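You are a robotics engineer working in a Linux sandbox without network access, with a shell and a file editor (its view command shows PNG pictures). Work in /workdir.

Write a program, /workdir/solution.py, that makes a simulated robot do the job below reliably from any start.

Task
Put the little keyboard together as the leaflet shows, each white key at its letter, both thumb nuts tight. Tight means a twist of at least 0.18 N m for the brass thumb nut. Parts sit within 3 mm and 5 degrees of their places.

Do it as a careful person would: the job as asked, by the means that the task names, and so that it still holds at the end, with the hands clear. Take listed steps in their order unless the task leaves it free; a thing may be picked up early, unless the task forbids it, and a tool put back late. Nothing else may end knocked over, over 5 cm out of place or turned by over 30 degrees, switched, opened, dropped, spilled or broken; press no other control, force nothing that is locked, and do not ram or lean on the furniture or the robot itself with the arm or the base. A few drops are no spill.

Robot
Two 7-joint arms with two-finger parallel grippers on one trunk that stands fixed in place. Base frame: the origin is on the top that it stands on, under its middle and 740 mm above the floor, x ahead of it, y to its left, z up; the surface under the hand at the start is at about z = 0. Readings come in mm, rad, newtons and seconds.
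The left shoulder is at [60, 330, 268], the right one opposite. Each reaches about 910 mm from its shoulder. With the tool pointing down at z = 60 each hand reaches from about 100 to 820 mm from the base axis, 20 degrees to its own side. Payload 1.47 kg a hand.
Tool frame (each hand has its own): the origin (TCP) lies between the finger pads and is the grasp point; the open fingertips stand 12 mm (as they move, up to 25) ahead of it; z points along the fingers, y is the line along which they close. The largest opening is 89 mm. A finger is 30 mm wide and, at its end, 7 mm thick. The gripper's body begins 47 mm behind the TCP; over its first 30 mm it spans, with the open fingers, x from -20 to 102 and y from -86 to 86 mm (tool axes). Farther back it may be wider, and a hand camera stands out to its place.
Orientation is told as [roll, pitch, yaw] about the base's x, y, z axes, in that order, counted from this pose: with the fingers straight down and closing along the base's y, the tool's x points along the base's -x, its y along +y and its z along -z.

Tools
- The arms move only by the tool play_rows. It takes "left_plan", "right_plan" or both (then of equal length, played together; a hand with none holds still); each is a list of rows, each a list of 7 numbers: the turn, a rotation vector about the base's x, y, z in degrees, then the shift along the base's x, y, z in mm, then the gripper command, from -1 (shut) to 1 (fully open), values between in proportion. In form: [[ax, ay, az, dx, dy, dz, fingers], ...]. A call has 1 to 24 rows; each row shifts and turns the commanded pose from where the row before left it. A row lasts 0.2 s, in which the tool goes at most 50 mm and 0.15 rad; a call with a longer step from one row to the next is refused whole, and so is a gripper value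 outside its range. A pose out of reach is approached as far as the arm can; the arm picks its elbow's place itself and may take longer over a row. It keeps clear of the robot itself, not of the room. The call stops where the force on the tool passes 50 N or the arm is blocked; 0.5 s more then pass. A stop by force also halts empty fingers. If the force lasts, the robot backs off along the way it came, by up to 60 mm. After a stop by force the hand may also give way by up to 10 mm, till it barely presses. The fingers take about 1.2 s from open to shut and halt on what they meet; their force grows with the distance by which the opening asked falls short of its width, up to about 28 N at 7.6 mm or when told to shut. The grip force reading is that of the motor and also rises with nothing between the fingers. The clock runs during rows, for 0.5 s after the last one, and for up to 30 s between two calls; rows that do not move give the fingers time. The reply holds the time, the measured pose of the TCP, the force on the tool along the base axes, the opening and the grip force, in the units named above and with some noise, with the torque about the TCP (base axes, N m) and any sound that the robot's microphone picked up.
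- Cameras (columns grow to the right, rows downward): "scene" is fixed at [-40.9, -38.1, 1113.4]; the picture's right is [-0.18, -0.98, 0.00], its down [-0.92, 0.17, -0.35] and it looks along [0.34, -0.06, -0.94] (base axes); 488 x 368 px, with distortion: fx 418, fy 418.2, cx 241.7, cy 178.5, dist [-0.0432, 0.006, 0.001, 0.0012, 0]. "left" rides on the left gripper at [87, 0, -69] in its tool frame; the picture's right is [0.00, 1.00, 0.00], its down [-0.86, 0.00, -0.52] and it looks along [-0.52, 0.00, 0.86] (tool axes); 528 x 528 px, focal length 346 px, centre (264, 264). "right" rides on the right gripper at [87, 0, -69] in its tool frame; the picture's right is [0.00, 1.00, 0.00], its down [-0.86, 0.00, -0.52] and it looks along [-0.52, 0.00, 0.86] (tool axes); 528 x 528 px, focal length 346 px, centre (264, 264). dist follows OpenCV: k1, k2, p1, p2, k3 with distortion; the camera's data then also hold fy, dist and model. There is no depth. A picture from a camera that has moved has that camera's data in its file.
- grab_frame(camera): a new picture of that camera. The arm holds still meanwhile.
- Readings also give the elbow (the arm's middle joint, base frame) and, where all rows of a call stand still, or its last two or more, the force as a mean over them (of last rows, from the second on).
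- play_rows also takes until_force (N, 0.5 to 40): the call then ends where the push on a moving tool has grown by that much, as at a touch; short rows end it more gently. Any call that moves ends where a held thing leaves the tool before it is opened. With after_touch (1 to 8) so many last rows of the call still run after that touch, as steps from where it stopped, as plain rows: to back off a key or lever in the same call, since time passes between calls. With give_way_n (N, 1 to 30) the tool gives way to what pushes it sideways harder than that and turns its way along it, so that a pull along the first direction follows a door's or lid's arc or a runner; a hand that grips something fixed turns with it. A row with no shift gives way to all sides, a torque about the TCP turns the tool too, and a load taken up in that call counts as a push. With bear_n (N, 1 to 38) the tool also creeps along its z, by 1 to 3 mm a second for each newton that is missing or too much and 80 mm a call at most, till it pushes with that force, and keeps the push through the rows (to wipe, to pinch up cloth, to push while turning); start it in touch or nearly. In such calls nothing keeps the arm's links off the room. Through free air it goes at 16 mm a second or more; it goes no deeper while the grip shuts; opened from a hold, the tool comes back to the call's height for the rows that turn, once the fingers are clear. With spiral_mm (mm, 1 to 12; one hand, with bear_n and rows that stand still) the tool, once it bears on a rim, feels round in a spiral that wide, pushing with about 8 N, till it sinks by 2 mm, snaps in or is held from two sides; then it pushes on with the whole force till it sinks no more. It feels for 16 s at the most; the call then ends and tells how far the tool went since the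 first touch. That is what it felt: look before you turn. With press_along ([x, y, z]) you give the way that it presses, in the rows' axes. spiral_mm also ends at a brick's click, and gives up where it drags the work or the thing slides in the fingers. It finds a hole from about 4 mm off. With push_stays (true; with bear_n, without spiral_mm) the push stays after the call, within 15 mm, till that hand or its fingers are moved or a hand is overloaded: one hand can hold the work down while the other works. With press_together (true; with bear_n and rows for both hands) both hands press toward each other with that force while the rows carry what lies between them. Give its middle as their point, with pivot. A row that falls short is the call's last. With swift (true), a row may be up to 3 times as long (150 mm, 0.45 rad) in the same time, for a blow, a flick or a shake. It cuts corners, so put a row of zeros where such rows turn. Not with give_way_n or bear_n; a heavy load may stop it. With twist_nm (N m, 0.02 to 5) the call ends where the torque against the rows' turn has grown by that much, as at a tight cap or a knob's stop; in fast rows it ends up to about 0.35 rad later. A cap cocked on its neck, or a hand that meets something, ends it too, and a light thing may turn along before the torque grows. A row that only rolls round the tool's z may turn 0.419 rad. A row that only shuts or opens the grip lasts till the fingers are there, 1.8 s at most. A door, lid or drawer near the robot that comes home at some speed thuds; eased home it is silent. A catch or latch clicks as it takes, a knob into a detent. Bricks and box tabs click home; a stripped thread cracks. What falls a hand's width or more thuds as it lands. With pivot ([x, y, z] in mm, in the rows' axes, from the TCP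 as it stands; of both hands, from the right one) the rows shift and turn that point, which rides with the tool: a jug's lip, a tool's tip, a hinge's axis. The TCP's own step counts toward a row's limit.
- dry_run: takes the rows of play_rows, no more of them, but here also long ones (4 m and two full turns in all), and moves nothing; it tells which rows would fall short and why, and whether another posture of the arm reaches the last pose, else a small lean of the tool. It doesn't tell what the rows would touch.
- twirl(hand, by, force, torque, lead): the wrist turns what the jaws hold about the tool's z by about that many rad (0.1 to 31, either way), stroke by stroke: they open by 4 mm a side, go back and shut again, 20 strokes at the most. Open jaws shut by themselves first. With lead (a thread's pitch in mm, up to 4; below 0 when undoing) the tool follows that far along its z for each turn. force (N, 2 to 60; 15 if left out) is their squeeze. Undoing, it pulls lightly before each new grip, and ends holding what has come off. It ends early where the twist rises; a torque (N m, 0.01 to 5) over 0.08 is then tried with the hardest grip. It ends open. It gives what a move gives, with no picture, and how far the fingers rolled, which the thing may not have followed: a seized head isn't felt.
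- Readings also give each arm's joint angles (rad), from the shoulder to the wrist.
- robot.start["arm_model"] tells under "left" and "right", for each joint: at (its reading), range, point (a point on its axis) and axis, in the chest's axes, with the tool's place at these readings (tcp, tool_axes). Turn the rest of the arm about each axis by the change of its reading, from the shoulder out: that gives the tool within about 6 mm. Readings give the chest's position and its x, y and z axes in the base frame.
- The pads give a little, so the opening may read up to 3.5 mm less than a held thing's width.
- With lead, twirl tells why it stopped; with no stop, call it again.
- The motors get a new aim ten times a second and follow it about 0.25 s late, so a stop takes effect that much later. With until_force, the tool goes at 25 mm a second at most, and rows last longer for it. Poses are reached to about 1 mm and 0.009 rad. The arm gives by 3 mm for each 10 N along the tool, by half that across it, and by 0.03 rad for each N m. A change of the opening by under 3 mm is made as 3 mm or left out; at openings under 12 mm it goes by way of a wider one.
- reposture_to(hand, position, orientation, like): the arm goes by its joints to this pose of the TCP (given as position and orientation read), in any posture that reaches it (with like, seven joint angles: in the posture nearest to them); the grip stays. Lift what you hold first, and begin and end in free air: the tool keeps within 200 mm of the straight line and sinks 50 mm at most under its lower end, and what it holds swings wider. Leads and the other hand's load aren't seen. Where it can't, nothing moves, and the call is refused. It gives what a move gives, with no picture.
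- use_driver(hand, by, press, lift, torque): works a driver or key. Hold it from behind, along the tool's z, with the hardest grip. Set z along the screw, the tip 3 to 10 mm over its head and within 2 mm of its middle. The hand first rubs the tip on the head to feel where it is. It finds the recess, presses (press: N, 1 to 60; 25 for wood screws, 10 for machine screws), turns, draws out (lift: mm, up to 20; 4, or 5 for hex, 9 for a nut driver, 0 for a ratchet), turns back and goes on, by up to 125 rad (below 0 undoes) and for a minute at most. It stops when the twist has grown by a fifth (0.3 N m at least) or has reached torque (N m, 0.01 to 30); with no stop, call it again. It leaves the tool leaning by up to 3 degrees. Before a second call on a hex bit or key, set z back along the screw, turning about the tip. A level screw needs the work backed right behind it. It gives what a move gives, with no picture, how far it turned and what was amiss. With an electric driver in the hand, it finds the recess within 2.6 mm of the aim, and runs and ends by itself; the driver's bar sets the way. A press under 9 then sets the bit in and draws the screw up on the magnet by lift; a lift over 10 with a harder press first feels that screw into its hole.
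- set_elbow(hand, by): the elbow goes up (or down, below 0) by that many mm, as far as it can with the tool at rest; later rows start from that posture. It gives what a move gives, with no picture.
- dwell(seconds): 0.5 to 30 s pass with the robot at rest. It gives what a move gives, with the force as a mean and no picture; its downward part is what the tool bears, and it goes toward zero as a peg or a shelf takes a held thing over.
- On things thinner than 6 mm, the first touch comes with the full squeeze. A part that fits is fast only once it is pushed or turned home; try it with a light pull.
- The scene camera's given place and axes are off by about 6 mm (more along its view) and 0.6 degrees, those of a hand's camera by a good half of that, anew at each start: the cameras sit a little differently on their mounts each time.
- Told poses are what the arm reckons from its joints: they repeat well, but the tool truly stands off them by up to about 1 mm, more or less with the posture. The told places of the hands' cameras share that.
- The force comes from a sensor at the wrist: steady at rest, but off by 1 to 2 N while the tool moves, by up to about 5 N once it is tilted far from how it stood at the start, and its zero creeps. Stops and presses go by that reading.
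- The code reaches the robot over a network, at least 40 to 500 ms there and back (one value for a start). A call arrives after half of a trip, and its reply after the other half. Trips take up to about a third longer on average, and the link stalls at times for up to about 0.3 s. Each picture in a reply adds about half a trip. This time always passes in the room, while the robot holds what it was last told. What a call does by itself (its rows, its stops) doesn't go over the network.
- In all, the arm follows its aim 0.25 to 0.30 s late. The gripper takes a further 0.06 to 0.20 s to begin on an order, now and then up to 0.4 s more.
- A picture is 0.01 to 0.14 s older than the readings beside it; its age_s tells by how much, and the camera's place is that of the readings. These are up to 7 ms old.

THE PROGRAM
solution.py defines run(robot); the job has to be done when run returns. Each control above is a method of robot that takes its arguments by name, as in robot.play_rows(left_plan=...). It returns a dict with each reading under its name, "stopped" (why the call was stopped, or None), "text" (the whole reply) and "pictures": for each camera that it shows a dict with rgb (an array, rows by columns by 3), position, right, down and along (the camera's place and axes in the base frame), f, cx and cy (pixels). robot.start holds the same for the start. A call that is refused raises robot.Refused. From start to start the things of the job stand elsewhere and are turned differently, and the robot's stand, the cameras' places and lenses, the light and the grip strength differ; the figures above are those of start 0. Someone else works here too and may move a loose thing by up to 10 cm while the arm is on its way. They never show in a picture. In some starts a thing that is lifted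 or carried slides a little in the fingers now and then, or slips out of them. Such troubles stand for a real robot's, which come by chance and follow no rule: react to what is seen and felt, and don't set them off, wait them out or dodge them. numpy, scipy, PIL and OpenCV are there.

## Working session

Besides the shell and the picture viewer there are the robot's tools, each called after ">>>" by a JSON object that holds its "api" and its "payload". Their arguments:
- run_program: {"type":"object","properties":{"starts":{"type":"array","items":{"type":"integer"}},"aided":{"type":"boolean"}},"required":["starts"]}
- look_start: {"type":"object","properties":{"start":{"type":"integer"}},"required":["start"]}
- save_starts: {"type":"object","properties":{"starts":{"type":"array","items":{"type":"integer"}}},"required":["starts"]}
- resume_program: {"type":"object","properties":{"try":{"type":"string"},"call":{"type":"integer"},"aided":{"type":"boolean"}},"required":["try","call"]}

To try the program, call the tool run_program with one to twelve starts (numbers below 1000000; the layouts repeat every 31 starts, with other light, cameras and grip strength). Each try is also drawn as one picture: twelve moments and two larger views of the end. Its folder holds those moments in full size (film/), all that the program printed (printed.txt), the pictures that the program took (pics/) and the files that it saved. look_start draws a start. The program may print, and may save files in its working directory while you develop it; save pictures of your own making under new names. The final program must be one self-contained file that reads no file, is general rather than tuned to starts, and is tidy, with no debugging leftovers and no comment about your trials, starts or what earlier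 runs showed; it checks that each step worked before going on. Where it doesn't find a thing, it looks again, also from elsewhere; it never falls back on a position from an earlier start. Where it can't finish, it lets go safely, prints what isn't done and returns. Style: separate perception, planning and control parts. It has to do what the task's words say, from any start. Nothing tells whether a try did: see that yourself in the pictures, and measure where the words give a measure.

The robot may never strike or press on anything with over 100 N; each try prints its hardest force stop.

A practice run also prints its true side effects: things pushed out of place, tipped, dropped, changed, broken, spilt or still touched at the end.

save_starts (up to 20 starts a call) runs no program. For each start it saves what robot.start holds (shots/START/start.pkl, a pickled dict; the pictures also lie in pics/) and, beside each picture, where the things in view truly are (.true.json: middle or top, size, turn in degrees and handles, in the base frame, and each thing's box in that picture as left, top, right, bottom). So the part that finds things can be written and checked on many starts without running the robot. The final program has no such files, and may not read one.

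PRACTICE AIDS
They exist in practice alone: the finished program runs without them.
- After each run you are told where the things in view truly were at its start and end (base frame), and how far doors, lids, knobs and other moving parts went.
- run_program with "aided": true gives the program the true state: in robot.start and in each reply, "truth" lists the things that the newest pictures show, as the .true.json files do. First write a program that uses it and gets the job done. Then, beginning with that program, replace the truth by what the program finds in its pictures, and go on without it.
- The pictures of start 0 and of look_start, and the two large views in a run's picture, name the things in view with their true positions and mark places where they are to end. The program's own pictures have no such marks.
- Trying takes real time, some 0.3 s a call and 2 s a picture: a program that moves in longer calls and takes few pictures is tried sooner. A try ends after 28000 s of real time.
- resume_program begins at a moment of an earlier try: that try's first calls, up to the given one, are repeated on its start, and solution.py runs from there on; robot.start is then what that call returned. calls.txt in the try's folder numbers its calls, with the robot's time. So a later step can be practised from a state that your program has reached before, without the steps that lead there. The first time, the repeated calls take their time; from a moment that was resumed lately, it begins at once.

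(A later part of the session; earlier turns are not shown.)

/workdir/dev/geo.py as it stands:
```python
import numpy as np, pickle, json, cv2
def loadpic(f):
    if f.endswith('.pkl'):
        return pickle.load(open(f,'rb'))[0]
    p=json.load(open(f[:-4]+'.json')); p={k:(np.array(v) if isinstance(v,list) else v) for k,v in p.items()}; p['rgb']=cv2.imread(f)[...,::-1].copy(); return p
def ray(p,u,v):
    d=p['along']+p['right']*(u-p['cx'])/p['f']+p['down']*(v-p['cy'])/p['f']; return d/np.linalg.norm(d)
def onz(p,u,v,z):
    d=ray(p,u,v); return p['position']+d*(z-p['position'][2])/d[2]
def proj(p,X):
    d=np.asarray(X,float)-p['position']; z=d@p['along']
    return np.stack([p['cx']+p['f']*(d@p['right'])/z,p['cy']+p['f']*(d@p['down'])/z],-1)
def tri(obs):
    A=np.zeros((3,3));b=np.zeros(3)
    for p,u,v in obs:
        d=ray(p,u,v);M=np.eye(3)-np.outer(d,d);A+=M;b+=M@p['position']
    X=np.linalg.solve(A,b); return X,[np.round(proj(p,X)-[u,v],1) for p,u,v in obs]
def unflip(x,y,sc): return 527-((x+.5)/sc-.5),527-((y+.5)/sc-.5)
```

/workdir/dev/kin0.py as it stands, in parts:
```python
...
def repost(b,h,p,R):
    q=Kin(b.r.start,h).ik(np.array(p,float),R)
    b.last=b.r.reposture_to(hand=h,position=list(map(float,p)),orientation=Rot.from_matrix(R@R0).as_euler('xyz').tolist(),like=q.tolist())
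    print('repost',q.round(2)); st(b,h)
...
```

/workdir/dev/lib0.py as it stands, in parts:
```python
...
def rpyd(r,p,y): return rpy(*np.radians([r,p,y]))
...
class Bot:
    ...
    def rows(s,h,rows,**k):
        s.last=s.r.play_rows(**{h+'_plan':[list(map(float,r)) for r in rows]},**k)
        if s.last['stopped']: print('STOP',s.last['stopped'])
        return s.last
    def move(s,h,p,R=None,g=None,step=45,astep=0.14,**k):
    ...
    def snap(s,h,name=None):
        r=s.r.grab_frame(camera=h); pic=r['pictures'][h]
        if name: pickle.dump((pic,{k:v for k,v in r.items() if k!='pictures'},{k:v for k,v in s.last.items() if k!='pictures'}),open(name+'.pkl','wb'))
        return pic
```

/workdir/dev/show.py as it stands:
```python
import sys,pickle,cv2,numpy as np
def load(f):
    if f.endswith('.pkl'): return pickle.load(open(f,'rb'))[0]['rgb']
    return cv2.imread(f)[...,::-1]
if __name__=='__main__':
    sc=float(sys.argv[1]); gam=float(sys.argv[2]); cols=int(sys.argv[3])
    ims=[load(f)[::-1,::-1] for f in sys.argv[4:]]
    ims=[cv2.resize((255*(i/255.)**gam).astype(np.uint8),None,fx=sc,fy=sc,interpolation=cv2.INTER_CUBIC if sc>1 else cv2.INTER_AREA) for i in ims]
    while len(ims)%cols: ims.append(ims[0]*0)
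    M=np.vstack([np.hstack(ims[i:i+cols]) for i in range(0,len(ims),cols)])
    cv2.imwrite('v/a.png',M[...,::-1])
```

>>> {"api": "run_program", "payload": {"starts": [0], "aided": true}}

```text
start 0: the program ran to its end; ended at 52 s after 33 calls; force stops 0; side effects: kb white0 is still touched; picture: runs/006_start0/film.png
truly, at the start (base frame, mm): keyboard chassis middle [445.0, -150.0, 40.0], turned -90.0 degrees; low c white key middle [501.0, 189.0, 20.0], turned -88.0 degrees; d white key middle [321.0, 133.0, 20.0], turned -92.0 degrees; e white key middle [501.0, 77.0, 20.0], turned -89.0 degrees; f white key middle [321.0, 245.0, 20.0], turned -91.0 degrees; g white key middle [321.0, 77.0, 20.0], turned -88.0 degrees; a white key middle [501.0, 133.0, 20.0], turned -92.0 degrees; b white key middle [321.0, 189.0, 20.0], turned -89.0 degrees; high c white key middle [512.0, 307.0, 19.0], turned -6.0 degrees; black key middle [493.0, -365.0, 26.0], turned -88.0 degrees; black key middle [493.0, -410.0, 26.0], turned -91.0 degrees; black key middle [560.0, -455.0, 26.0], turned -101.0 degrees; black key middle [493.0, -500.0, 26.0], turned -92.0 degrees; black key middle [544.0, -582.0, 26.0], turned -124.0 degrees; pitch wheel middle [198.0, -455.0, 25.0], turned 117.0 degrees; modulation wheel middle [299.0, -493.0, 36.0], turned 105.0 degrees
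truly, at the end (base frame, mm): keyboard chassis middle [445.0, -150.0, 40.0], turned -90.0 degrees; low c white key middle [397.0, 23.0, 260.0], turned -90.0 degrees; d white key middle [321.0, 133.0, 20.0], turned -92.0 degrees; e white key middle [501.0, 77.0, 20.0], turned -89.0 degrees; f white key middle [321.0, 245.0, 20.0], turned -91.0 degrees; g white key middle [321.0, 77.0, 20.0], turned -88.0 degrees; a white key middle [501.0, 133.0, 20.0], turned -92.0 degrees; b white key middle [321.0, 189.0, 20.0], turned -89.0 degrees; high c white key middle [512.0, 307.0, 19.0], turned -6.0 degrees; black key middle [560.0, -455.0, 26.0], turned -101.0 degrees; black key middle [493.0, -500.0, 26.0], turned -92.0 degrees; black key middle [544.0, -582.0, 26.0], turned -124.0 degrees; modulation wheel middle [299.0, -493.0, 36.0], turned 105.0 degrees; hinge cover middle [195.0, 48.0, 9.0], turned -97.0 degrees; keyboard kit board middle [410.0, -150.0, 8.0], turned -90.0 degrees; keyboard leaflet middle [707.0, -121.0, 133.0], turned -89.0 degrees
 0.02, 0.7, 0.32]
.3 26.6 [503.3, 194.2, 90.0] [0.004, 0.002, -3.107] F [0.0, 0.1, -0.2] T [-0.01, -0.02, 0.0] o 33.6 0.1 q [0.35, 0.18, -0.06, 2.25, 0.02, 0.7, 0.32]
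.3 27.7 [503.3, 194.2, 90.0] [0.004, 0.002, -3.107] F [0.0, 0.0, -0.2] T [0.0, 0.0, 0.0] o 33.6 0.0 q [0.35, 0.18, -0.06, 2.25, 0.02, 0.7, 0.32]
.3 28.8 [503.1, 193.3, 90.1] [0.004, 0.002, -3.107] F [0.2, 0.1, -0.3] T [-0.01, 0.02, -0.01] o 33.6 0.0 q [0.36, 0.18, -0.06, 2.25, 0.02, 0.7, 0.32]
down 31.3 [503.6, 192.7, 47.2] [-0.007, 0.002, -3.107] F [0.1, -0.1, -0.1] T [0.02, 0.01, 0.0] o 33.6 0.0 q [0.3, 0.28, -0.0, 2.26, -0.01, 0.59, 0.35]
shut 34.0 [503.7, 192.7, 47.6] [-0.009, -0.005, -3.107] F [-0.1, 0.2, 0.1] T [-0.02, -0.01, 0.0] o 13.6 28.1 q [0.3, 0.29, -0.0, 2.26, -0.01, 0.61, 0.34]
up 36.6 [502.6, 193.8, 100.7] [-0.009, -0.005, -3.107] F [0.4, 0.1, -0.2] T [-0.02, 0.05, 0.0] o 13.6 28.1 q [0.3, 0.17, 0.0, 2.23, -0.01, 0.75, 0.34]
over 39.5 [445.7, -96.8, 109.0] [0.003, 0.006, -3.133] F [0.5, 0.1, -0.2] T [-0.02, 0.07, 0.0] o 13.6 27.8 q [0.69, 0.48, 0.18, 1.76, -0.1, 0.91, 0.92]
over 42.7 [400.7, 50.2, 259.5] [0.002, -0.002, 3.136] F [0.2, 0.1, -0.5] T [-0.02, 0.03, 0.0] o 13.6 27.5 q [0.54, -0.12, 0.14, 2.08, 0.02, 1.18, 0.67]
rolled 45.6 [399.9, 50.4, 260.5] [1.396, -0.002, 3.14] F [-0.9, -0.4, -0.3] T [-0.02, -0.06, 0.12] o 13.6 27.9 q [0.64, -0.16, -0.46, 2.57, 1.54, 1.27, -0.84]
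 47.9 [381.0, -249.1, 330.4] [0.002, -0.003, -3.14] F [0.4, 0.1, -0.1] T [-0.01, 0.05, -0.01] o 88.8 0.0 q [-0.32, -0.56, 0.43, 2.21, 0.22, 1.46, 0.01]
look under [380.  -54.1 313.3] [379.  -54.9 313.2]
 51.4 [379.0, -54.9, 313.2] [0.005, -0.779, 1.566] F [0.2, -0.5, -0.3] T [0.09, 0.02, 0.01] o 88.8 0.0 q [-0.38, -0.57, 0.61, 2.39, 1.14, 1.32, 1.37]
t: 51.4
left_position: [400.2, 50.3, 260.5]
left_orientation: [1.396, 0.0, 3.138]
left_contact_force: [-0.7, -0.5, -0.5]
left_torque: [-0.04, -0.05, 0.11]
left_opening: 13.6
left_grip_force: 27.9
left_joint angles: [0.639, -0.162, -0.463, 2.567, 1.539, 1.269, -0.836]
left_elbow: [73.0, 349.1, 565.1]
right_position: [379.0, -54.9, 313.2]
right_orientation: [0.005, -0.779, 1.566]
right_contact_force: [0.2, -0.5, -0.3]
right_torque: [0.09, 0.02, 0.01]
right_opening: 88.8
right_grip_force: 0.0
right_joint angles: [-0.382, -0.571, 0.609, 2.393, 1.143, 1.319, 1.372]
right_elbow: [-42.0, -255.7, 538.1]
right joints allow a turn about the tool's z of: [1.745, -4.538]
chest position: [0.0, 0.0, 267.9]
chest axes: [[1.0, 0.0, 0.0], [0.0, 1.0, 0.0], [0.0, 0.0, 1.0]]
```

```bash
cd /workdir; R=runs/006_start0; head -19 $R/printed.txt | sed 's/F \[.*q/q/'; python3 dev/show.py 1 0.7 3 $R/g2.pkl $R/g4.pkl $R/under.pkl
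```

```text
repost [-0.46 -0.74 -0.    2.6   0.    1.28 -0.46]
 3.4 [299.8, -450.3, 249.7] [-0.005, 0.002, -3.14] q [-0.48, -0.74, 0.0, 2.6, 0.01, 1.28, -0.48]
repost [ 0.32 -0.16 -0.    2.3   0.    1.    0.32]
 7.6 [450.3, 200.1, 199.7] [-0.002, 0.0, -3.142] q [0.38, -0.16, -0.05, 2.3, -0.01, 1.0, 0.33]
 9.7 [450.0, 200.0, 199.8] [-0.002, 0.0, 3.14] q [0.38, -0.16, -0.05, 2.3, -0.01, 1.0, 0.33]
fast 11.2 [503.4, 193.4, 90.2] [0.005, -0.002, -3.108] q [0.35, 0.19, -0.06, 2.24, 0.03, 0.71, 0.31]
dwell 12.6 [503.1, 193.5, 90.2] [0.007, 0.002, -3.108] q [0.35, 0.18, -0.06, 2.25, 0.02, 0.7, 0.31]
dwell 14.1 [503.1, 193.5, 90.2] [0.007, 0.002, -3.108] q [0.35, 0.18, -0.06, 2.25, 0.02, 0.7, 0.31]
dwell 15.4 [503.1, 193.5, 90.2] [0.007, 0.002, -3.108] q [0.35, 0.18, -0.06, 2.25, 0.02, 0.7, 0.31]
corr 16.5 [503.4, 193.6, 90.2] [-0.007, -0.004, -3.107] q [0.36, 0.19, -0.06, 2.24, 0.01, 0.72, 0.33]
corr 17.6 [502.0, 193.5, 90.0] [0.004, 0.002, -3.107] q [0.36, 0.18, -0.06, 2.25, 0.02, 0.7, 0.32]
corr 18.7 [503.1, 193.3, 90.1] [0.004, 0.002, -3.107] q [0.36, 0.18, -0.06, 2.25, 0.02, 0.7, 0.32]
zero 19.9 [503.1, 193.4, 90.2] [0.004, 0.002, -3.107] q [0.36, 0.18, -0.06, 2.25, 0.02, 0.7, 0.32]
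zero 21.0 [503.1, 193.4, 90.2] [0.004, 0.002, -3.107] q [0.36, 0.18, -0.06, 2.25, 0.02, 0.7, 0.32]
zero 22.1 [503.0, 193.4, 90.2] [0.004, 0.002, -3.107] q [0.36, 0.18, -0.06, 2.25, 0.02, 0.7, 0.32]
.3 23.3 [503.1, 193.3, 90.2] [0.004, 0.002, -3.107] q [0.36, 0.18, -0.06, 2.25, 0.02, 0.7, 0.32]
.3 24.4 [503.3, 194.3, 90.0] [0.004, 0.002, -3.107] q [0.35, 0.18, -0.06, 2.25, 0.02, 0.7, 0.32]
.3 25.5 [503.3, 194.2, 90.0] [0.004, 0.002, -3.107] q [0.35, 0.18, -0.06, 2.25, 0.02, 0.7, 0.32]
.3 26.6 [503.3, 194.2, 90.0] [0.004, 0.002, -3.107] q [0.35, 0.18, -0.06, 2.25, 0.02, 0.7, 0.32]
```

View /workdir/v/a.png

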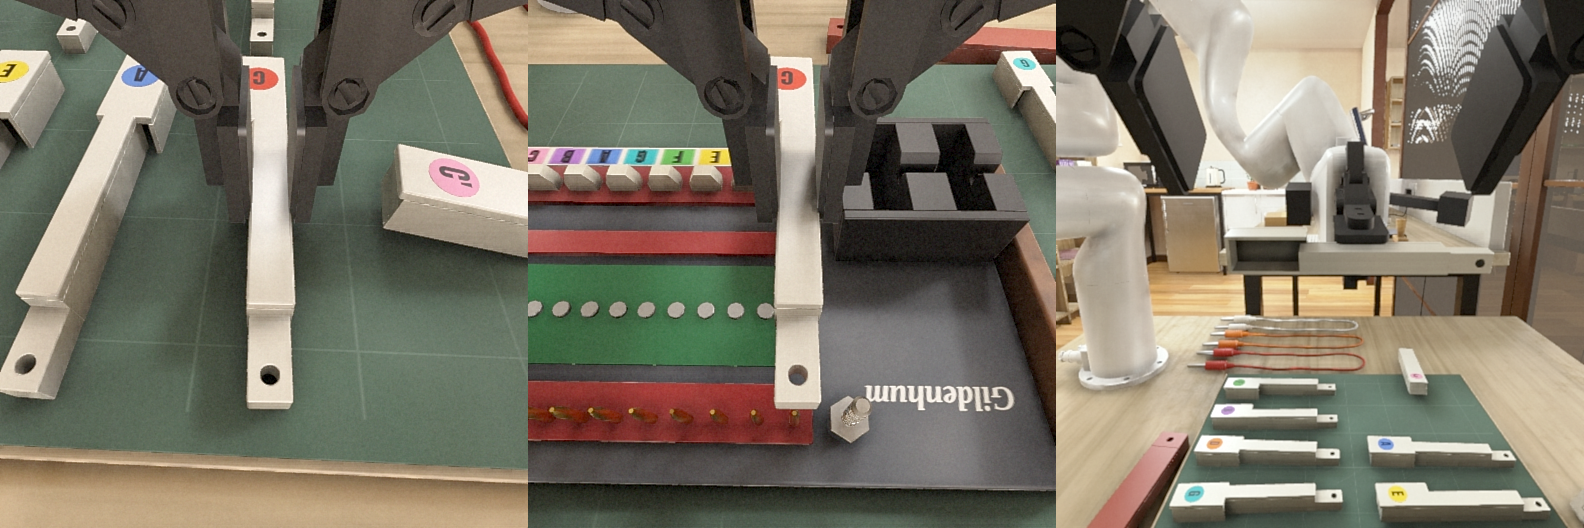

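```bash
cd /workdir; cat > dev/e3.py <<'E'
def run(robot):
    b=Bot(robot); h='left'; D=rpyd(0,0,180)
    repost(b,'right',[300,-450,250],D)
    repost(b,h,[450,0,200],D)
    log=[]; c=np.array([450.,0,200])
    def go(d,n=1,tag='',z=0,**k):
        nonlocal c
        b.rows(h,[[0,0,0,*(np.array(d)/n),1]]*n+[[0]*6+[1]]*z,**k); c=c+d
        log.append((tag,c.copy(),b.last[h+'_position'],b.last[h+'_orientation'],b.last[h+'_joint angles']))
    for ax in range(3):
        for i in range(12): go(np.eye(3)[ax]*.3,tag='s%d'%ax)
        for i in range(6): go(-np.eye(3)[ax]*.3,tag='s-%d'%ax)
    for i in range(10): go([0,0,-3],3,'dn')
    for i in range(4): go([0,0,-10],10,'dn10')
    for i in range(3): go([0,0,10],10,'up10')
    for i in range(4): go([0,0,-10],5,'dn10uf',until_force=5)
    pickle.dump(log,open('log.pkl','wb'))
E
cat dev/lib0.py dev/kin0.py dev/e3.py > solution.py
```

```text
(no output)
```

>>> {"api": "run_program", "payload": {"starts": [0], "aided": true}}

```text
start 0: the program ran to its end; ended at 112 s after 77 calls; force stops 0; side effects: none; picture: runs/007_start0/film.png
truly, at the start (base frame, mm): keyboard chassis middle [445.0, -150.0, 40.0], turned -90.0 degrees; low c white key middle [501.0, 189.0, 20.0], turned -88.0 degrees; d white key middle [321.0, 133.0, 20.0], turned -92.0 degrees; e white key middle [501.0, 77.0, 20.0], turned -89.0 degrees; f white key middle [321.0, 245.0, 20.0], turned -91.0 degrees; g white key middle [321.0, 77.0, 20.0], turned -88.0 degrees; a white key middle [501.0, 133.0, 20.0], turned -92.0 degrees; b white key middle [321.0, 189.0, 20.0], turned -89.0 degrees; high c white key middle [512.0, 307.0, 19.0], turned -6.0 degrees; black key middle [493.0, -365.0, 26.0], turned -88.0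 degrees; black key middle [493.0, -410.0, 26.0], turned -91.0 degrees; black key middle [560.0, -455.0, 26.0], turned -101.0 degrees; black key middle [493.0, -500.0, 26.0], turned -92.0 degrees; black key middle [544.0, -582.0, 26.0], turned -124.0 degrees; pitch wheel middle [198.0, -455.0, 25.0], turned 117.0 degrees; modulation wheel middle [299.0, -493.0, 36.0], turned 105.0 degrees
truly, at the end (base frame, mm): keyboard chassis middle [445.0, -150.0, 40.0], turned -90.0 degrees; low c white key middle [501.0, 189.0, 20.0], turned -88.0 degrees; d white key middle [321.0, 133.0, 20.0], turned -92.0 degrees; e white key middle [501.0, 77.0, 20.0], turned -89.0 degrees; f white key middle [321.0, 245.0, 20.0], turned -91.0 degrees; g white key middle [321.0, 77.0, 20.0], turned -88.0 degrees; a white key middle [501.0, 133.0, 20.0], turned -92.0 degrees; b white key middle [321.0, 189.0, 20.0], turned -89.0 degrees; high c white key middle [512.0, 307.0, 19.0], turned -6.0 degrees; black key middle [493.0, -365.0, 26.0], turned -88.0 degrees; black key middle [493.0, -410.0, 26.0], turned -91.0 degrees; black key middle [560.0, -455.0, 26.0], turned -101.0 degrees; black key middle [493.0, -500.0, 26.0], turned -92.0 degrees; black key middle [544.0, -582.0, 26.0], turned -124.0 degrees; pitch wheel middle [198.0, -455.0, 25.0], turned 117.0 degrees; modulation wheel middle [299.0, -493.0, 36.0], turned 105.0 degrees
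repost [-0.46 -0.74 -0.    2.6   0.    1.28 -0.46]
 3.4 [299.8, -450.3, 249.7] [-0.005, 0.002, -3.14] F [0.4, 0.0, 0.0] T [0.0, 0.08, 0.0] o 88.8 0.1 q [-0.48, -0.74, 0.0, 2.6, 0.01, 1.28, -0.48]
repost [0.7  0.16 0.   1.93 0.   1.05 0.7 ]
 8.0 [450.0, 0.1, 199.5] [-0.002, 0.004, -3.142] F [-0.3, 0.1, 0.2] T [-0.01, -0.04, 0.0] o 88.8 0.0 q [0.71, 0.16, -0.01, 1.93, -0.0, 1.05, 0.7]
```

```bash
cd /workdir; python3 -c "
import pickle,numpy as np,glob
L=pickle.load(open(sorted(glob.glob('runs/*/log.pkl'))[-1],'rb'))
for t,c,p,o,q in L:
    o=np.array(o); o[2]=(o[2])%(2*np.pi)-np.pi
    print(t,*(np.array(p)-c).round(1),'|',*(o*1000).round().astype(int),'|',*((np.array(q)-L[0][4])*1000).round().astype(int))
"
```

```text
s0 -0.4 0.1 -0.3 | -2 4 0 | 0 0 0 0 0 0 0
s0 0.3 -0.1 -0.3 | -2 4 0 | 0 3 0 -3 1 2 -2
s0 -0.0 -0.1 -0.4 | -2 4 0 | 0 3 0 -3 1 2 -2
s0 -0.3 -0.1 -0.4 | -2 4 0 | 0 3 0 -3 1 2 -2
s0 -0.6 -0.1 -0.4 | -2 4 0 | 0 3 0 -3 1 2 -2
s0 0.2 -0.2 -0.3 | -2 4 0 | -2 7 -1 -7 1 2 -3
s0 -0.2 -0.3 -0.3 | -2 4 0 | -2 7 -1 -7 1 2 -3
s0 -0.5 -0.3 -0.3 | -2 4 0 | -2 7 -1 -7 1 2 -3
s0 0.2 -0.3 -0.4 | -2 4 0 | -2 9 -1 -10 1 3 -3
s0 -0.2 -0.4 -0.4 | -2 4 0 | -2 9 -1 -10 1 2 -3
s0 -0.5 -0.4 -0.4 | -2 4 0 | -2 9 -1 -10 1 2 -3
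s0 0.4 0.4 -0.4 | -2 4 0 | -3 10 -1 -12 1 3 -7
s-0 0.6 0.4 -0.5 | -2 4 0 | -3 10 -1 -12 1 3 -7
s-0 -0.0 0.5 -0.6 | -2 4 0 | -3 7 -1 -8 1 2 -5
s-0 0.3 0.5 -0.6 | -2 4 0 | -3 7 -1 -8 1 2 -5
s-0 -0.5 -0.5 -0.6 | -2 4 0 | -2 7 0 -7 0 2 -3
s-0 -0.1 -0.4 -0.5 | -2 4 0 | -2 7 0 -7 1 2 -3
s-0 0.2 -0.4 -0.5 | -2 4 0 | -2 7 0 -7 1 2 -3
s1 0.2 -0.7 -0.5 | -2 4 0 | -2 7 0 -7 1 2 -3
s1 0.3 0.0 0.6 | -2 4 0 | -3 3 -1 -7 1 3 -5
s1 0.3 -0.4 0.5 | -2 4 0 | -2 3 -1 -7 1 3 -5
s1 0.2 -0.7 0.5 | -2 4 0 | -2 3 -1 -7 1 3 -5
s1 0.6 0.3 0.4 | -2 4 0 | -3 2 -1 -3 1 3 -7
s1 0.4 -0.2 0.4 | -2 4 0 | -3 2 -1 -3 1 3 -7
s1 0.4 -0.5 0.4 | -2 4 0 | -3 2 -1 -3 1 3 -5
s1 0.5 0.3 0.4 | -2 4 0 | -5 0 -1 -1 1 2 -9
s1 0.5 -0.2 0.4 | -2 4 0 | -5 2 -1 -1 1 2 -9
s1 -0.2 -0.3 0.2 | -2 4 0 | -5 0 -1 0 1 2 -7
s1 -0.5 0.4 0.0 | -2 4 -2 | -5 -4 -1 4 1 0 -9
s1 -0.3 0.3 0.2 | -2 4 0 | -5 -4 -1 4 1 0 -9
s-1 -0.3 0.6 0.1 | -2 4 0 | -5 -4 -1 4 1 0 -9
s-1 -0.6 -0.3 0.0 | -2 4 0 | -3 -2 -1 2 1 2 -7
s-1 -0.5 0.2 0.0 | -2 4 0 | -3 -2 -1 2 1 2 -7
s-1 -0.5 0.5 0.0 | -2 4 0 | -3 -2 -1 2 1 2 -7
s-1 0.4 -0.1 0.2 | -2 4 0 | -3 3 -1 -3 1 2 -7
s-1 -0.1 0.5 0.0 | -2 4 0 | -5 0 -1 0 1 2 -7
s2 -0.1 0.5 -0.3 | -2 4 0 | -5 0 -1 0 1 2 -7
s2 -0.1 0.5 -0.6 | -2 4 0 | -5 0 -1 0 1 2 -7
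s2 -0.2 -0.7 0.3 | -2 4 0 | -3 0 0 -3 1 5 -5
s2 -0.2 -0.5 -0.1 | -2 4 0 | -3 0 0 -3 1 5 -5
s2 -0.2 -0.5 -0.4 | -2 4 0 | -3 0 0 -3 1 5 -5
s2 -0.1 -0.4 0.2 | -2 4 0 | -3 0 0 -5 1 7 -5
s2 -0.2 -0.4 -0.2 | -2 4 0 | -3 0 0 -5 1 7 -5
s2 -0.2 -0.4 -0.4 | -2 4 0 | -3 0 0 -5 1 7 -5
s2 -0.2 -0.4 -0.7 | -2 4 0 | -3 0 0 -5 1 7 -5
s2 -0.2 -0.3 -0.1 | -2 4 0 | -3 -2 0 -7 1 10 -5
s2 -0.3 -0.3 -0.5 | -2 4 0 | -3 -2 0 -7 1 10 -5
s2 -0.3 -0.3 -0.8 | -2 4 0 | -3 -2 0 -7 0 10 -5
s-2 -0.3 -0.3 -0.5 | -2 4 0 | -3 -2 0 -7 0 10 -5
s-2 -0.2 -0.3 -0.2 | -2 4 0 | -3 -2 0 -7 1 10 -5
s-2 -0.2 -0.3 0.1 | -2 4 0 | -3 -2 0 -7 1 10 -5
s-2 -0.1 -0.3 -0.0 | -2 4 0 | -3 0 0 -5 0 7 -5
s-2 -0.2 -0.3 0.1 | -2 4 0 | -3 0 0 -5 0 7 -5
s-2 -0.1 -0.3 0.4 | -2 4 0 | -3 0 0 -5 0 7 -5
dn -0.1 -0.4 -0.5 | -2 4 0 | -3 3 0 0 0 -2 -5
dn -0.1 -0.6 -0.4 | -2 4 0 | -5 7 0 6 0 -11 -5
dn -0.1 -0.3 -0.0 | -2 4 0 | -5 9 0 9 0 -18 -5
dn 0.1 0.4 -0.3 | -2 4 0 | -5 12 0 16 0 -26 -5
dn 0.3 0.2 -0.0 | -2 4 0 | -5 16 0 20 0 -33 -5
dn 0.2 0.0 -0.1 | -2 4 0 | -5 19 0 25 0 -42 -5
dn 0.1 -0.1 0.4 | -2 4 0 | -7 23 2 28 0 -49 -5
dn 0.2 0.0 -0.2 | -2 4 0 | -7 26 2 33 0 -58 -5
dn 0.1 -0.1 -0.4 | -2 4 0 | -7 29 2 39 0 -66 -5
dn 0.3 -0.4 -0.6 | -2 4 0 | -7 35 2 42 0 -75 -5
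dn10 0.2 0.4 0.3 | -2 4 0 | -9 45 2 56 0 -100 -7
dn10 0.1 0.0 -0.5 | -2 4 0 | -9 59 4 70 0 -127 -5
dn10 0.3 0.0 -0.0 | -2 4 0 | -10 73 4 81 0 -152 -5
dn10 0.1 -0.1 -0.6 | -2 4 0 | -10 89 6 93 0 -180 -5
up10 -0.6 0.1 0.2 | -2 4 0 | -10 71 7 84 0 -154 -3
up10 -0.5 -0.1 0.5 | -2 5 0 | -12 56 7 72 0 -127 -3
up10 -0.0 0.1 -0.1 | -2 5 0 | -12 45 7 58 0 -101 -3
dn10uf -0.2 0.0 -0.1 | -2 4 0 | -12 59 9 68 -2 -126 -3
dn10uf -0.2 -0.3 -0.2 | -2 4 0 | -14 73 9 81 -2 -152 -3
dn10uf -0.0 0.3 -0.5 | -2 4 0 | -16 89 11 93 -2 -178 -3
dn10uf -0.3 0.2 -0.1 | -2 4 0 | -16 103 11 103 -2 -204 -3
```

```bash
cd /workdir
cat > dev/e4.py <<'E'
def run(robot):
    b=Bot(robot)
    print(robot.start['text'][:700])
    b.move('right',[400,-200,450],rpyd(0,0,0))
    b.move('right',[400,-100,450],rpyd(0,-50,75))
    b.snap('right','side')
E
cat dev/lib0.py dev/kin0.py dev/e4.py > solution.py
```

```text
(no output)
```

>>> {"api": "resume_program", "payload": {"try": "005_start0", "call": 57, "aided": true}}

```text
start 0: the program ran to its end; ended at 99 s after 3 calls; force stops 0; side effects: none; picture: runs/008_start0/film.png
truly, at the start (base frame, mm): keyboard chassis middle [445.0, -150.0, 40.0], turned -90.0 degrees; low c white key middle [501.0, 189.0, 20.0], turned -88.0 degrees; d white key middle [321.0, 133.0, 20.0], turned -92.0 degrees; e white key middle [501.0, 77.0, 20.0], turned -89.0 degrees; f white key middle [321.0, 245.0, 20.0], turned -91.0 degrees; g white key middle [321.0, 77.0, 20.0], turned -88.0 degrees; a white key middle [501.0, 133.0, 20.0], turned -92.0 degrees; b white key middle [321.0, 189.0, 20.0], turned -89.0 degrees; high c white key middle [512.0, 307.0, 19.0], turned -6.0 degrees; black key middle [493.0, -365.0, 26.0], turned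 -88.0 degrees; black key middle [493.0, -410.0, 26.0], turned -91.0 degrees; black key middle [560.0, -455.0, 26.0], turned -101.0 degrees; black key middle [493.0, -500.0, 26.0], turned -92.0 degrees; black key middle [544.0, -582.0, 26.0], turned -124.0 degrees; pitch wheel middle [198.0, -455.0, 25.0], turned 117.0 degrees; modulation wheel middle [299.0, -493.0, 36.0], turned 105.0 degrees
truly, at the end (base frame, mm): keyboard chassis middle [445.0, -150.0, 40.0], turned -90.0 degrees; low c white key middle [501.0, 189.0, 20.0], turned -88.0 degrees; d white key middle [321.0, 133.0, 20.0], turned -92.0 degrees; e white key middle [501.0, 77.0, 20.0], turned -89.0 degrees; f white key middle [321.0, 245.0, 20.0], turned -91.0 degrees; g white key middle [321.0, 77.0, 20.0], turned -88.0 degrees; a white key middle [501.0, 133.0, 20.0], turned -92.0 degrees; b white key middle [321.0, 189.0, 20.0], turned -89.0 degrees; high c white key middle [512.0, 307.0, 19.0], turned -6.0 degrees; black key middle [493.0, -365.0, 26.0], turned -88.0 degrees; black key middle [493.0, -410.0, 26.0], turned -91.0 degrees; black key middle [560.0, -455.0, 26.0], turned -101.0 degrees; black key middle [493.0, -500.0, 26.0], turned -92.0 degrees; black key middle [544.0, -582.0, 26.0], turned -124.0 degrees; pitch wheel middle [198.0, -455.0, 25.0], turned 117.0 degrees; modulation wheel middle [299.0, -493.0, 36.0], turned 105.0 degrees
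t: 93.0
left_position: [532.8, 319.0, 111.8]
left_orientation: [-0.175, 0.094, -0.75]
left_contact_force: [0.2, -0.4, -0.1]
left_torque: [0.06, 0.01, -0.01]
left_opening: 88.8
left_grip_force: 0.1
left_joint angles: [-1.1, 1.606, 1.824, 1.878, -1.339, 1.906, -3.051]
left_elbow: [238.0, 567.8, 270.9]
left hand out of reach, approached as far as the arm can: row 7 (row 7: joint 7 at its end (1 is at the shoulder); short by 4.0 mm and 0.105 rad)
right_position: [400.1, -399.2, 249.8]
right_orientation: [-0.002, 0.002, 0.004]
right_contact_force: [-0.1, 0.0, -0.4]
right_torque: [0.0, -0.01, -0.02]
right_opening: 88.8
right_grip_force: 0.0
right_joint angles: [1.543, -1.496, -0.925, 2.269, -1.065
```

```bash
cd /workdir; python3 dev/show.py 1.2 0.7 1 $(ls runs/*/side.pkl | tail -1)
```

```text
(no output)
```

View /workdir/v/a.png

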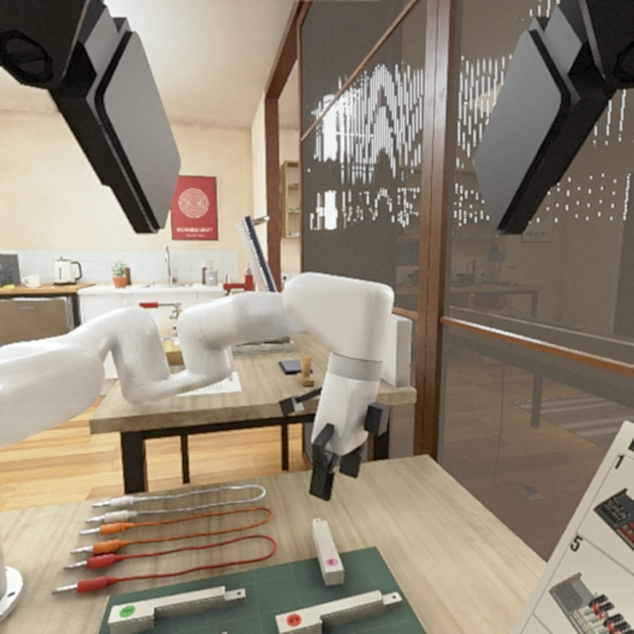

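```bash
mkdir -p /workdir/src; cd /workdir
cat > src/10_geometry.py <<'E'
"""Puts the little keyboard together as its leaflet shows.

Lengths are in mm, angles in rad. A pose is a 4 x 4 matrix in the base frame.
The file has five parts: geometry, the kit's shapes, perception, planning and
control, followed by the job that ties them together.
"""
import itertools

import cv2
import numpy as np
from scipy.spatial import ConvexHull
from scipy.spatial.transform import Rotation

# =============================================================================
# Geometry
# =============================================================================

X, Y, Z = np.eye(3)


def unit(v):
    v = np.asarray(v, float)
    return v / np.maximum(np.linalg.norm(v, axis=-1, keepdims=True), 1e-12)


def pose(position=(0, 0, 0), axes=None):
    m = np.eye(4)
    m[:3, 3] = position
    if axes is not None:
        m[:3, :3] = axes
    return m


def shift(x=0.0, y=0.0, z=0.0):
    return pose((x, y, z))


def turn(vector):
    return pose(axes=cv2.Rodrigues(np.asarray(vector, float))[0])


def turn_vector(m):
    return Rotation.from_matrix(m[:3, :3]).as_rotvec()


def inverse(m):
    return pose(-m[:3, :3].T @ m[:3, 3], m[:3, :3].T)


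def apply(m, points):
    return np.asarray(points, float) @ m[:3, :3].T + m[:3, 3]


def nudged(m, step):
    """The pose shifted by step[:3] and turned about its own origin by step[3:]."""
    return pose(m[:3, 3] + step[:3], turn(step[3:])[:3, :3] @ m[:3, :3])


def difference(a, b):
    """The step that nudges pose b onto pose a."""
    return np.r_[a[:3, 3] - b[:3, 3], turn_vector(a[:3, :3] @ b[:3, :3].T)]


def heading(v):
    return float(np.arctan2(v[1], v[0]))


def wrap(angle):
    return (angle + np.pi) % (2 * np.pi) - np.pi


def angle_between(a, b):
    return float(np.arccos(np.clip(unit(a) @ unit(b), -1, 1)))


class Solid:
    """A convex body, given by its corners."""

    def __init__(self, corners, paint=None):
        self.corners = np.array(corners, float)
        self.paint = paint
        planes = []
        for plane in ConvexHull(self.corners).equations:
            if not planes or np.abs(np.array(planes) - plane).max(1).min() > 1e-4:
                planes.append(plane)
        self.planes = np.array(planes)

    def edges(self):
        """Yields each edge's ends, and for its two faces the normal and the span."""
        on = np.abs(self.corners @ self.planes[:, :3].T + self.planes[:, 3]) < 1e-3
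        shared = on.T.astype(int) @ on
        for pair in np.argwhere(np.triu(shared, 1) == 2):
            a, b = self.corners[on[:, pair].all(1)]
            along = unit(b - a)
            spans = []
            for face in pair:
                across = self.corners[on[:, face]] - a
                across -= np.outer(across @ along, along)
                spans.append(across[np.argmax((across ** 2).sum(1))])
            yield a, b, self.planes[pair, :3], np.array(spans)


def box(xs, ys, zs, paint=None):
    return Solid(list(itertools.product(xs, ys, zs)), paint)


def prism(xs, profile, paint=None):
    """A profile of (y, z) points drawn out along x."""
    return Solid([(x, y, z) for x in xs for y, z in profile], paint)


def circle(centre, radius, axis=2, count=16):
    angles = np.arange(count) * 2 * np.pi / count
    ring = radius * np.c_[np.cos(angles), np.sin(angles), np.zeros(count)]
    return np.roll(ring, axis + 1, 1) + centre


def cylinder(centre, radius, length, axis=2, count=16, paint=None):
    ring, half = circle(centre, radius, axis, count), np.eye(3)[axis] * length / 2
    return Solid(np.r_[ring - half, ring + half], paint)


def rectangle(xs, ys, z):
    return np.array([(xs[i], ys[j], z) for i, j in ((0, 0), (1, 0), (1, 1), (0, 1))], float)


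class Body:
    """A union of solids that can be asked for distances and lines of sight."""

    def __init__(self, solids):
        self.solids = solids
        self.corners = np.vstack([s.corners for s in solids])
        self.planes = np.vstack([s.planes for s in solids])
        self.firsts = np.cumsum([0] + [len(s.planes) for s in solids[:-1]])

    def distance(self, points):
        """A lower bound of each point's distance; below zero inside."""
        heights = points @ self.planes[:, :3].T + self.planes[:, 3]
        return np.maximum.reduceat(heights, self.firsts, 1).min(1)

    def hides(self, points, eye, grow=-0.15):
        """Which points the body, grown by a margin, hides from the eye."""
        start = points @ self.planes[:, :3].T + self.planes[:, 3] - grow
        rate = self.planes[:, :3] @ eye + self.planes[:, 3] - grow - start
        rate[np.abs(rate) < 1e-9] = 1e-9
        cross = -start / rate
        enter = np.maximum.reduceat(np.where(rate < 0, cross, 0), self.firsts, 1)
        leave = np.minimum.reduceat(np.where(rate > 0, cross, 1), self.firsts, 1)
        return (np.maximum(enter, 0) < np.minimum(leave, 1)).any(1)


class Shape(Body):
    """A body with points sampled along its edges and along outlines marked on it."""

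    def __init__(self, solids, marks=(), spacing=2.5):
        super().__init__(solids)
        lines = [(*edge, s.paint, False) for s in solids for edge in s.edges()]
        for outline, normal in marks:
            for a, b in zip(outline, np.roll(outline, 1, 0)):
                across = 5 * unit(np.cross(normal, b - a))
                lines.append((a, b, np.array([normal, normal]), np.array([across, -across]), None, True))
        rows = []
        for a, b, normals, spans, paint, marked in lines:
            count = max(1, round(np.linalg.norm(b - a) / spacing))
            rows += [(a + (b - a) * (k + 0.5) / count, unit(b - a), normals, spans, paint, marked)
                     for k in range(count)]
        points, tangents, normals, spans, paints, marked = (np.array(c) for c in zip(*rows))
        keep = np.ones(len(points), bool)
        for paint in {s.paint for s in solids}:
            alike = Body([s for s in solids if s.paint == paint])
            own = (paints == paint) & ~marked
            for side in (0, 1):
                beside = points[own] + 0.1 * (normals[own, side] + unit(spans[own, side]))
                keep[own] &= alike.distance(beside) > 0
        self.points, self.tangents = points[keep], tangents[keep]
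        self.normals, self.spans, self.marked = normals[keep], spans[keep], marked[keep]
        self.sharp = self.marked | ((self.normals[:, 0] * self.normals[:, 1]).sum(1) < 0.6)
E
cat > dev/fit0.py <<'E'
import sys; sys.path.insert(0,'dev')
exec(open('src/10_geometry.py').read())
import pickle
from geo import loadpic
class View:
    def __init__(s,pic,cal):
        s.rgb=pic['rgb']; s.img=pic['rgb'].astype(np.float32); s.f0=pic['f']; s.c=np.array([pic['cx'],pic['cy']])-.5
        u,_,vt=np.linalg.svd(np.stack([pic['right'],pic['down'],pic['along']],1))
        s.told=pose(pic['position'],u@vt); s.cal=cal
        s.mask=np.ones((528,528),np.uint8)
        for poly in ([(0,528),(0,440),(85,322),(122,322),(145,385),(95,528)],[(528,528),(528,450),(425,322),(388,322),(365,390),(420,528)]):
            cv2.fillPoly(s.mask,[np.array(poly)],0)
    @property
    def pose(s): return s.told@nudged(np.eye(4),s.cal[:6])
    def project(s,P):
        q=apply(inverse(s.pose),P); return s.c+s.f0*(1+s.cal[6])*q[...,:2]/np.maximum(q[...,2:],1)
def visible(v,sh,T):
    eye=apply(inverse(T),v.pose[:3,3]); sight=unit(eye-sh.points)
    front=np.einsum('nkj,nj->nk',sh.normals,sight)>0
    px=v.project(apply(T,sh.points)); t=v.project(apply(T,sh.points+sh.tangents))-px
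    n=unit(t)[:,::-1]*[1,-1]
    w=np.abs(np.einsum('nkj,nj->nk',v.project(apply(T,sh.points[:,None]+sh.spans))-px[:,None],n))
    ok=(front[:,0]!=front[:,1])|(front.all(1)&sh.sharp&(w.min(1)>3))
    ok&=(px>4).all(1)&(px<523).all(1)
    i=np.flatnonzero(ok); i=i[v.mask[px[i,1].astype(int),px[i,0].astype(int)]>0]
    if len(i): i=i[~sh.hides(sh.points[i],eye)]
    return i,px[i],n[i]
def search(v,px,n,reach):
    o=np.arange(-reach-1.5,reach+1.6,.5); t=n[:,::-1]*[1,-1]
    g=(px[:,None]+o[None,:,None]*n[:,None])
    prof=sum(cv2.remap(v.img,(g+k*t[:,None]).astype(np.float32),None,cv2.INTER_CUBIC,borderMode=cv2.BORDER_REPLICATE) for k in(-1.5,-.5,.5,1.5))/4
    d=np.linalg.norm(prof[:,2:]-prof[:,:-2],axis=2); lev=prof[:,1:-1].mean(2)+25
    a,b,c=d[:,:-2],d[:,1:-1],d[:,2:]; st=(d/lev)[:,1:-1]
    at=o[2:-2]+.25*(a-c)/np.minimum(a-2*b+c,-1e-6)
    sc=np.where((b>=a)&(b>c)&(st>.05),np.sqrt(st)*np.exp(-(o[2:-2]/reach)**2),0)
    k=sc.argmax(1); r=np.arange(len(k))
    return at[r,k],np.where(sc[r,k]>0,st[r,k],0)
def joint(build,D,views,free,reaches=(6,4,3,2,2),sig={}):
    """build(D)-> list of (shape,T); D dict of scalars; cal in D as r0..r6,l0..l6"""
    def setcal(D):
        for v in views: v.cal=np.array([D[v.hand+str(i)] for i in range(7)])
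    for reach in reaches:
        setcal(D); items=build(D); M=[]
        for vi,v in enumerate(views):
            for k,(sh,T) in enumerate(items):
                if np.linalg.norm(T[:3,3]-v.pose[:3,3])>getattr(v,'far',330): continue
                i,px,n=visible(v,sh,T)
                for k2,(s2,T2) in enumerate(items):
                    if k2!=k and len(i):
                        ok=~s2.hides(apply(inverse(T2)@T,sh.points[i]),apply(inverse(T2),v.pose[:3,3])); i,px,n=i[ok],px[ok],n[ok]
                if len(i)<5: continue
                off,st=search(v,px,n,reach); ok=st>0
                M.append((v,k,i[ok],px[ok]+off[ok,None]*n[ok],n[ok],np.minimum(st[ok]/.25,1)))
        def res(it): return np.concatenate([((v.project(apply(it[k][1],it[k][0].points[i]))-q)*n).sum(1) for v,k,i,q,n,w in M])
        r=res(items); w0=np.concatenate([m[5] for m in M]); J=[]
        for key in free:
            e=1e-6; D2=dict(D); D2[key]+=e; setcal(D2)
            it=items if key[0] in 'rl' and key[1:].isdigit() else build(D2)
            if any(len(a[0].points)!=len(b[0].points) for a,b in zip(it,items)): print('count',key); J.append(r*0); continue
            if it is not items:
                from scipy.spatial import cKDTree
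                import copy
                it2=[]
                for a,b in zip(it,items):
                    c=copy.copy(a[0]); c.points=c.points[cKDTree(c.points).query(b[0].points)[1]]; it2.append((c,a[1]))
                it=it2
            J.append((res(it)-r)/e)
        J=np.array(J).T; x=np.zeros(len(free))
        for _ in range(8):
            w=w0/(1+((r+J@x)/(reach/5))**2)
            H=J.T@(J*w[:,None])+np.eye(len(free))*.3; x=-np.linalg.solve(H,J.T@(w*r))
        for key,dx in zip(free,x): D[key]+=dx
        print(reach,len(r),np.median(abs(r)).round(3),np.median(abs(r+J@x)).round(3))
    setcal(D); sd=np.sqrt(np.diag(np.linalg.inv(H)))
    print(', '.join(f"{k}={D[k]:.4f}" if abs(D[k])<.05 else f"{k}={D[k]:.2f}"+('?' if s>.25 else '') for k,s in zip(free,sd)))
def overlay(v,items,sc=2,gam=.6,crop=None):
    im=cv2.resize((255*(v.rgb/255.)**gam).astype(np.uint8),None,fx=sc,fy=sc,interpolation=cv2.INTER_CUBIC)
    for sh,T in items:
        i,px,n=visible(v,sh,T)
        for p in px: cv2.circle(im,tuple(np.round(((p+.5)*sc-.5)*4).astype(int).tolist()),4,(0,255,255),-1,cv2.LINE_AA,2)
    if crop: im=im[int(crop[1]*sc):int(crop[3]*sc),int(crop[0]*sc):int(crop[2]*sc)]
    return im[::-1,::-1,::-1]
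def mkviews(R,names,hand):
    V=[View(loadpic(R+n+'.pkl'),None) for n in names.split()]
    for v in V: v.hand=hand
    return V
E
cat > dev/fitch.py <<'E'
exec(open('dev/fit0.py').read())
x,xl=pickle.load(open('dev/cal0.pkl','rb'))
D={f'r{i}':x[i] for i in range(7)}; D['r6']=0
D.update(X=445.,Y=-150.,Z=11.,yaw=-np.pi/2,u0=-60.01,pitch=23.51,deck=14.01,rail=19.02,ra=55.1,rb=77.1,pa=-3.1,pb=47.1,pw=15.6,ma=-23.1,mb=-9.05,fa=-70.4,fb=-42.5,la=-91.1,lb=-75.05,lw=14.3,sq=9.6,sqv=6.7,dv=22.5,dr=4.01,dw=17.8,pv=69.5,pr=2.01,pc=35.1,pt=41.,ptr=.6,sa=-73.1,sb=141.1,sv=70.,sr=3.,st=57.,hw=30.1,ba=-152.1,bb=-73.1,bva=-74.1,bvb=-7.1,bw=50.1,s1=-131.,s2=-95.,sw=8.6,sva=-69.1,svb=-11.5,nv=-40.3,nw=6.,nw2=3.2,nz=45.,nb=40.1,ci=157.1,co=167.05,ch=38.1,chf=22.1,cv=-60.1,cl=93.01,dl=93.02,gv=-55.,gw=8.1,gw2=5.1,gd=4.1,gz=26.1,gt=30.1)
def build(D):
    g=type('G',(),D); us=(g.u0,g.u0+8*g.pitch); p=g.pitch
    pins=[g.u0+3*p/5*(i+.5) for i in range(5)]+[g.u0+3*p+4*p/7*(i+.5) for i in range(7)]+[g.u0+7.5*p]
    S=[box((-g.ci,g.ci),(-g.dl,g.dl),(0,g.deck),'deck')]
    S+=[box(us,v,(g.deck,g.rail),'red') for v in((g.ra,g.rb),(g.ma,g.mb),(g.fa,g.fb))]+[box(us,(g.pa,g.pb),(g.deck,g.pw),'green')]
    S+=[prism((s*g.ci,s*g.co),[(-g.cl,0),(g.cl,0),(g.cl,g.ch),(g.cv,g.ch),(-g.cl,g.chf)],'wood') for s in(-1,1)]
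    S+=[Solid(np.r_[circle((u,g.pv,g.rail),g.pr,2,10),circle((u,g.pv,g.pc),g.pr,2,10),circle((u,g.pv,g.pt),g.ptr,2,10)],'brass') for u in pins]
    for u in (g.sa,g.sb): S+=[cylinder((u,g.sv,(g.hw+g.st)/2),g.sr,g.st-g.hw,paint='steel')]
    z=(g.deck,g.bw)
    S+=[box((g.ba,g.bb),v,z,'blk') for v in((g.bva,g.sva),(g.svb,g.bvb))]
    for u in((g.ba,g.s1-g.sw),(g.s1+g.sw,g.s2-g.sw),(g.s2+g.sw,g.bb)):
        S+=[prism(u,[(e,g.deck),(e,g.bw),(g.nv+s*g.nw,g.bw),(g.nv+s*g.nw2,g.nz),(g.nv+s*g.nw2,g.deck)],'blk') for s,e in((-1,g.sva),(1,g.svb))]+[box(u,(g.nv-g.nw2,g.nv+g.nw2),(g.deck,g.nb),'blk')]
    for i in range(8):
        u=g.u0+p*(i+.5); S.append(Solid([(u+s*w,g.gv+t*g.gd,z) for s in(-1,1) for t in(-1,1) for w,z in((g.gw,g.rail),(g.gw,g.gz),(g.gw2,g.gt))],'white'))
    M=[(rectangle(us,(g.la,g.lb),g.lw),Z)]+[(circle((u,g.dv,g.dw),g.dr,2,12),Z) for u in pins]
    c=(g.la+g.lb)/2
    M+=[(rectangle((g.u0+p*(i+.5)-g.sq,g.u0+p*(i+.5)+g.sq),(c-g.sqv,c+g.sqv),g.lw),Z) for i in range(8)]
    return [(Shape(S,M,3.),shift(g.X,g.Y,g.Z)@turn(Z*g.yaw))]
V=mkviews('runs/005_start0/','top c0 c1 c2 c3 c4 c5 c6 c7 c8 c9 b0 b1 b2 b3 w0','r')
joint(build,D,V,[f'r{i}' for i in range(6)]+['X','Y','Z','yaw'],(5,3))
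joint(build,D,V,[k for k in D if k not in('Z','hw','ptr','r6')],(7,5,4,3,2,2))
pickle.dump(D,open('dev/ch.pkl','wb'))
cv2.imwrite('v/a.png',np.hstack([overlay(V[i],build(D),1.8,crop=(0,0,528,400)) for i in(10,9)]))
E
time python3 dev/fitch.py
```

```text
5 18607 0.962 0.717
3 18295 0.608 0.604
r0=2.58, r1=-2.66, r2=-6.00, r3=-0.0030, r4=0.0051, r5=-0.0032, X=445.67, Y=-149.59, Z=10.88, yaw=-1.57
7 18700 0.783 0.382
5 18825 0.365 0.339
4 18994 0.336 0.329
3 18971 0.324 0.319
2 18848 0.31 0.302
2 18816 0.301 0.297
r0=2.47, r1=-2.32, r2=-5.89, r3=-0.0013, r4=0.0053, r5=-0.0029, X=445.27, Y=-149.89, yaw=-1.57, u0=-60.15, pitch=23.48, deck=14.94, rail=18.61, ra=55.55, rb=77.62, pa=-2.09, pb=47.65, pw=16.31, ma=-22.23, mb=-8.24, fa=-70.17, fb=-42.23, la=-90.90, lb=-74.53, lw=14.96, sq=9.94, sqv=8.18, dv=22.62, dr=3.99, dw=17.95, pv=69.70, pr=1.94, pc=35.07?, pt=40.68, sa=-73.12, sb=140.96, sv=69.77, sr=3.11, st=56.90, ba=-152.70, bb=-73.32, bva=-74.02, bvb=-6.47, bw=50.46, s1=-131.09, s2=-95.15, sw=8.46, sva=-69.01, svb=-11.18, nv=-40.30, nw=7.45?, nw2=3.65, nz=46.82, nb=39.85, ci=155.32, co=165.85, ch=35.24, chf=22.26, cv=-54.96?, cl=91.73, dl=90.92, gv=-54.23, gw=8.63, gw2=5.10, gd=4.02, gz=24.52, gt=31.47
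real	0m46.607s
user	1m27.792s
sys	0m0.526s
```

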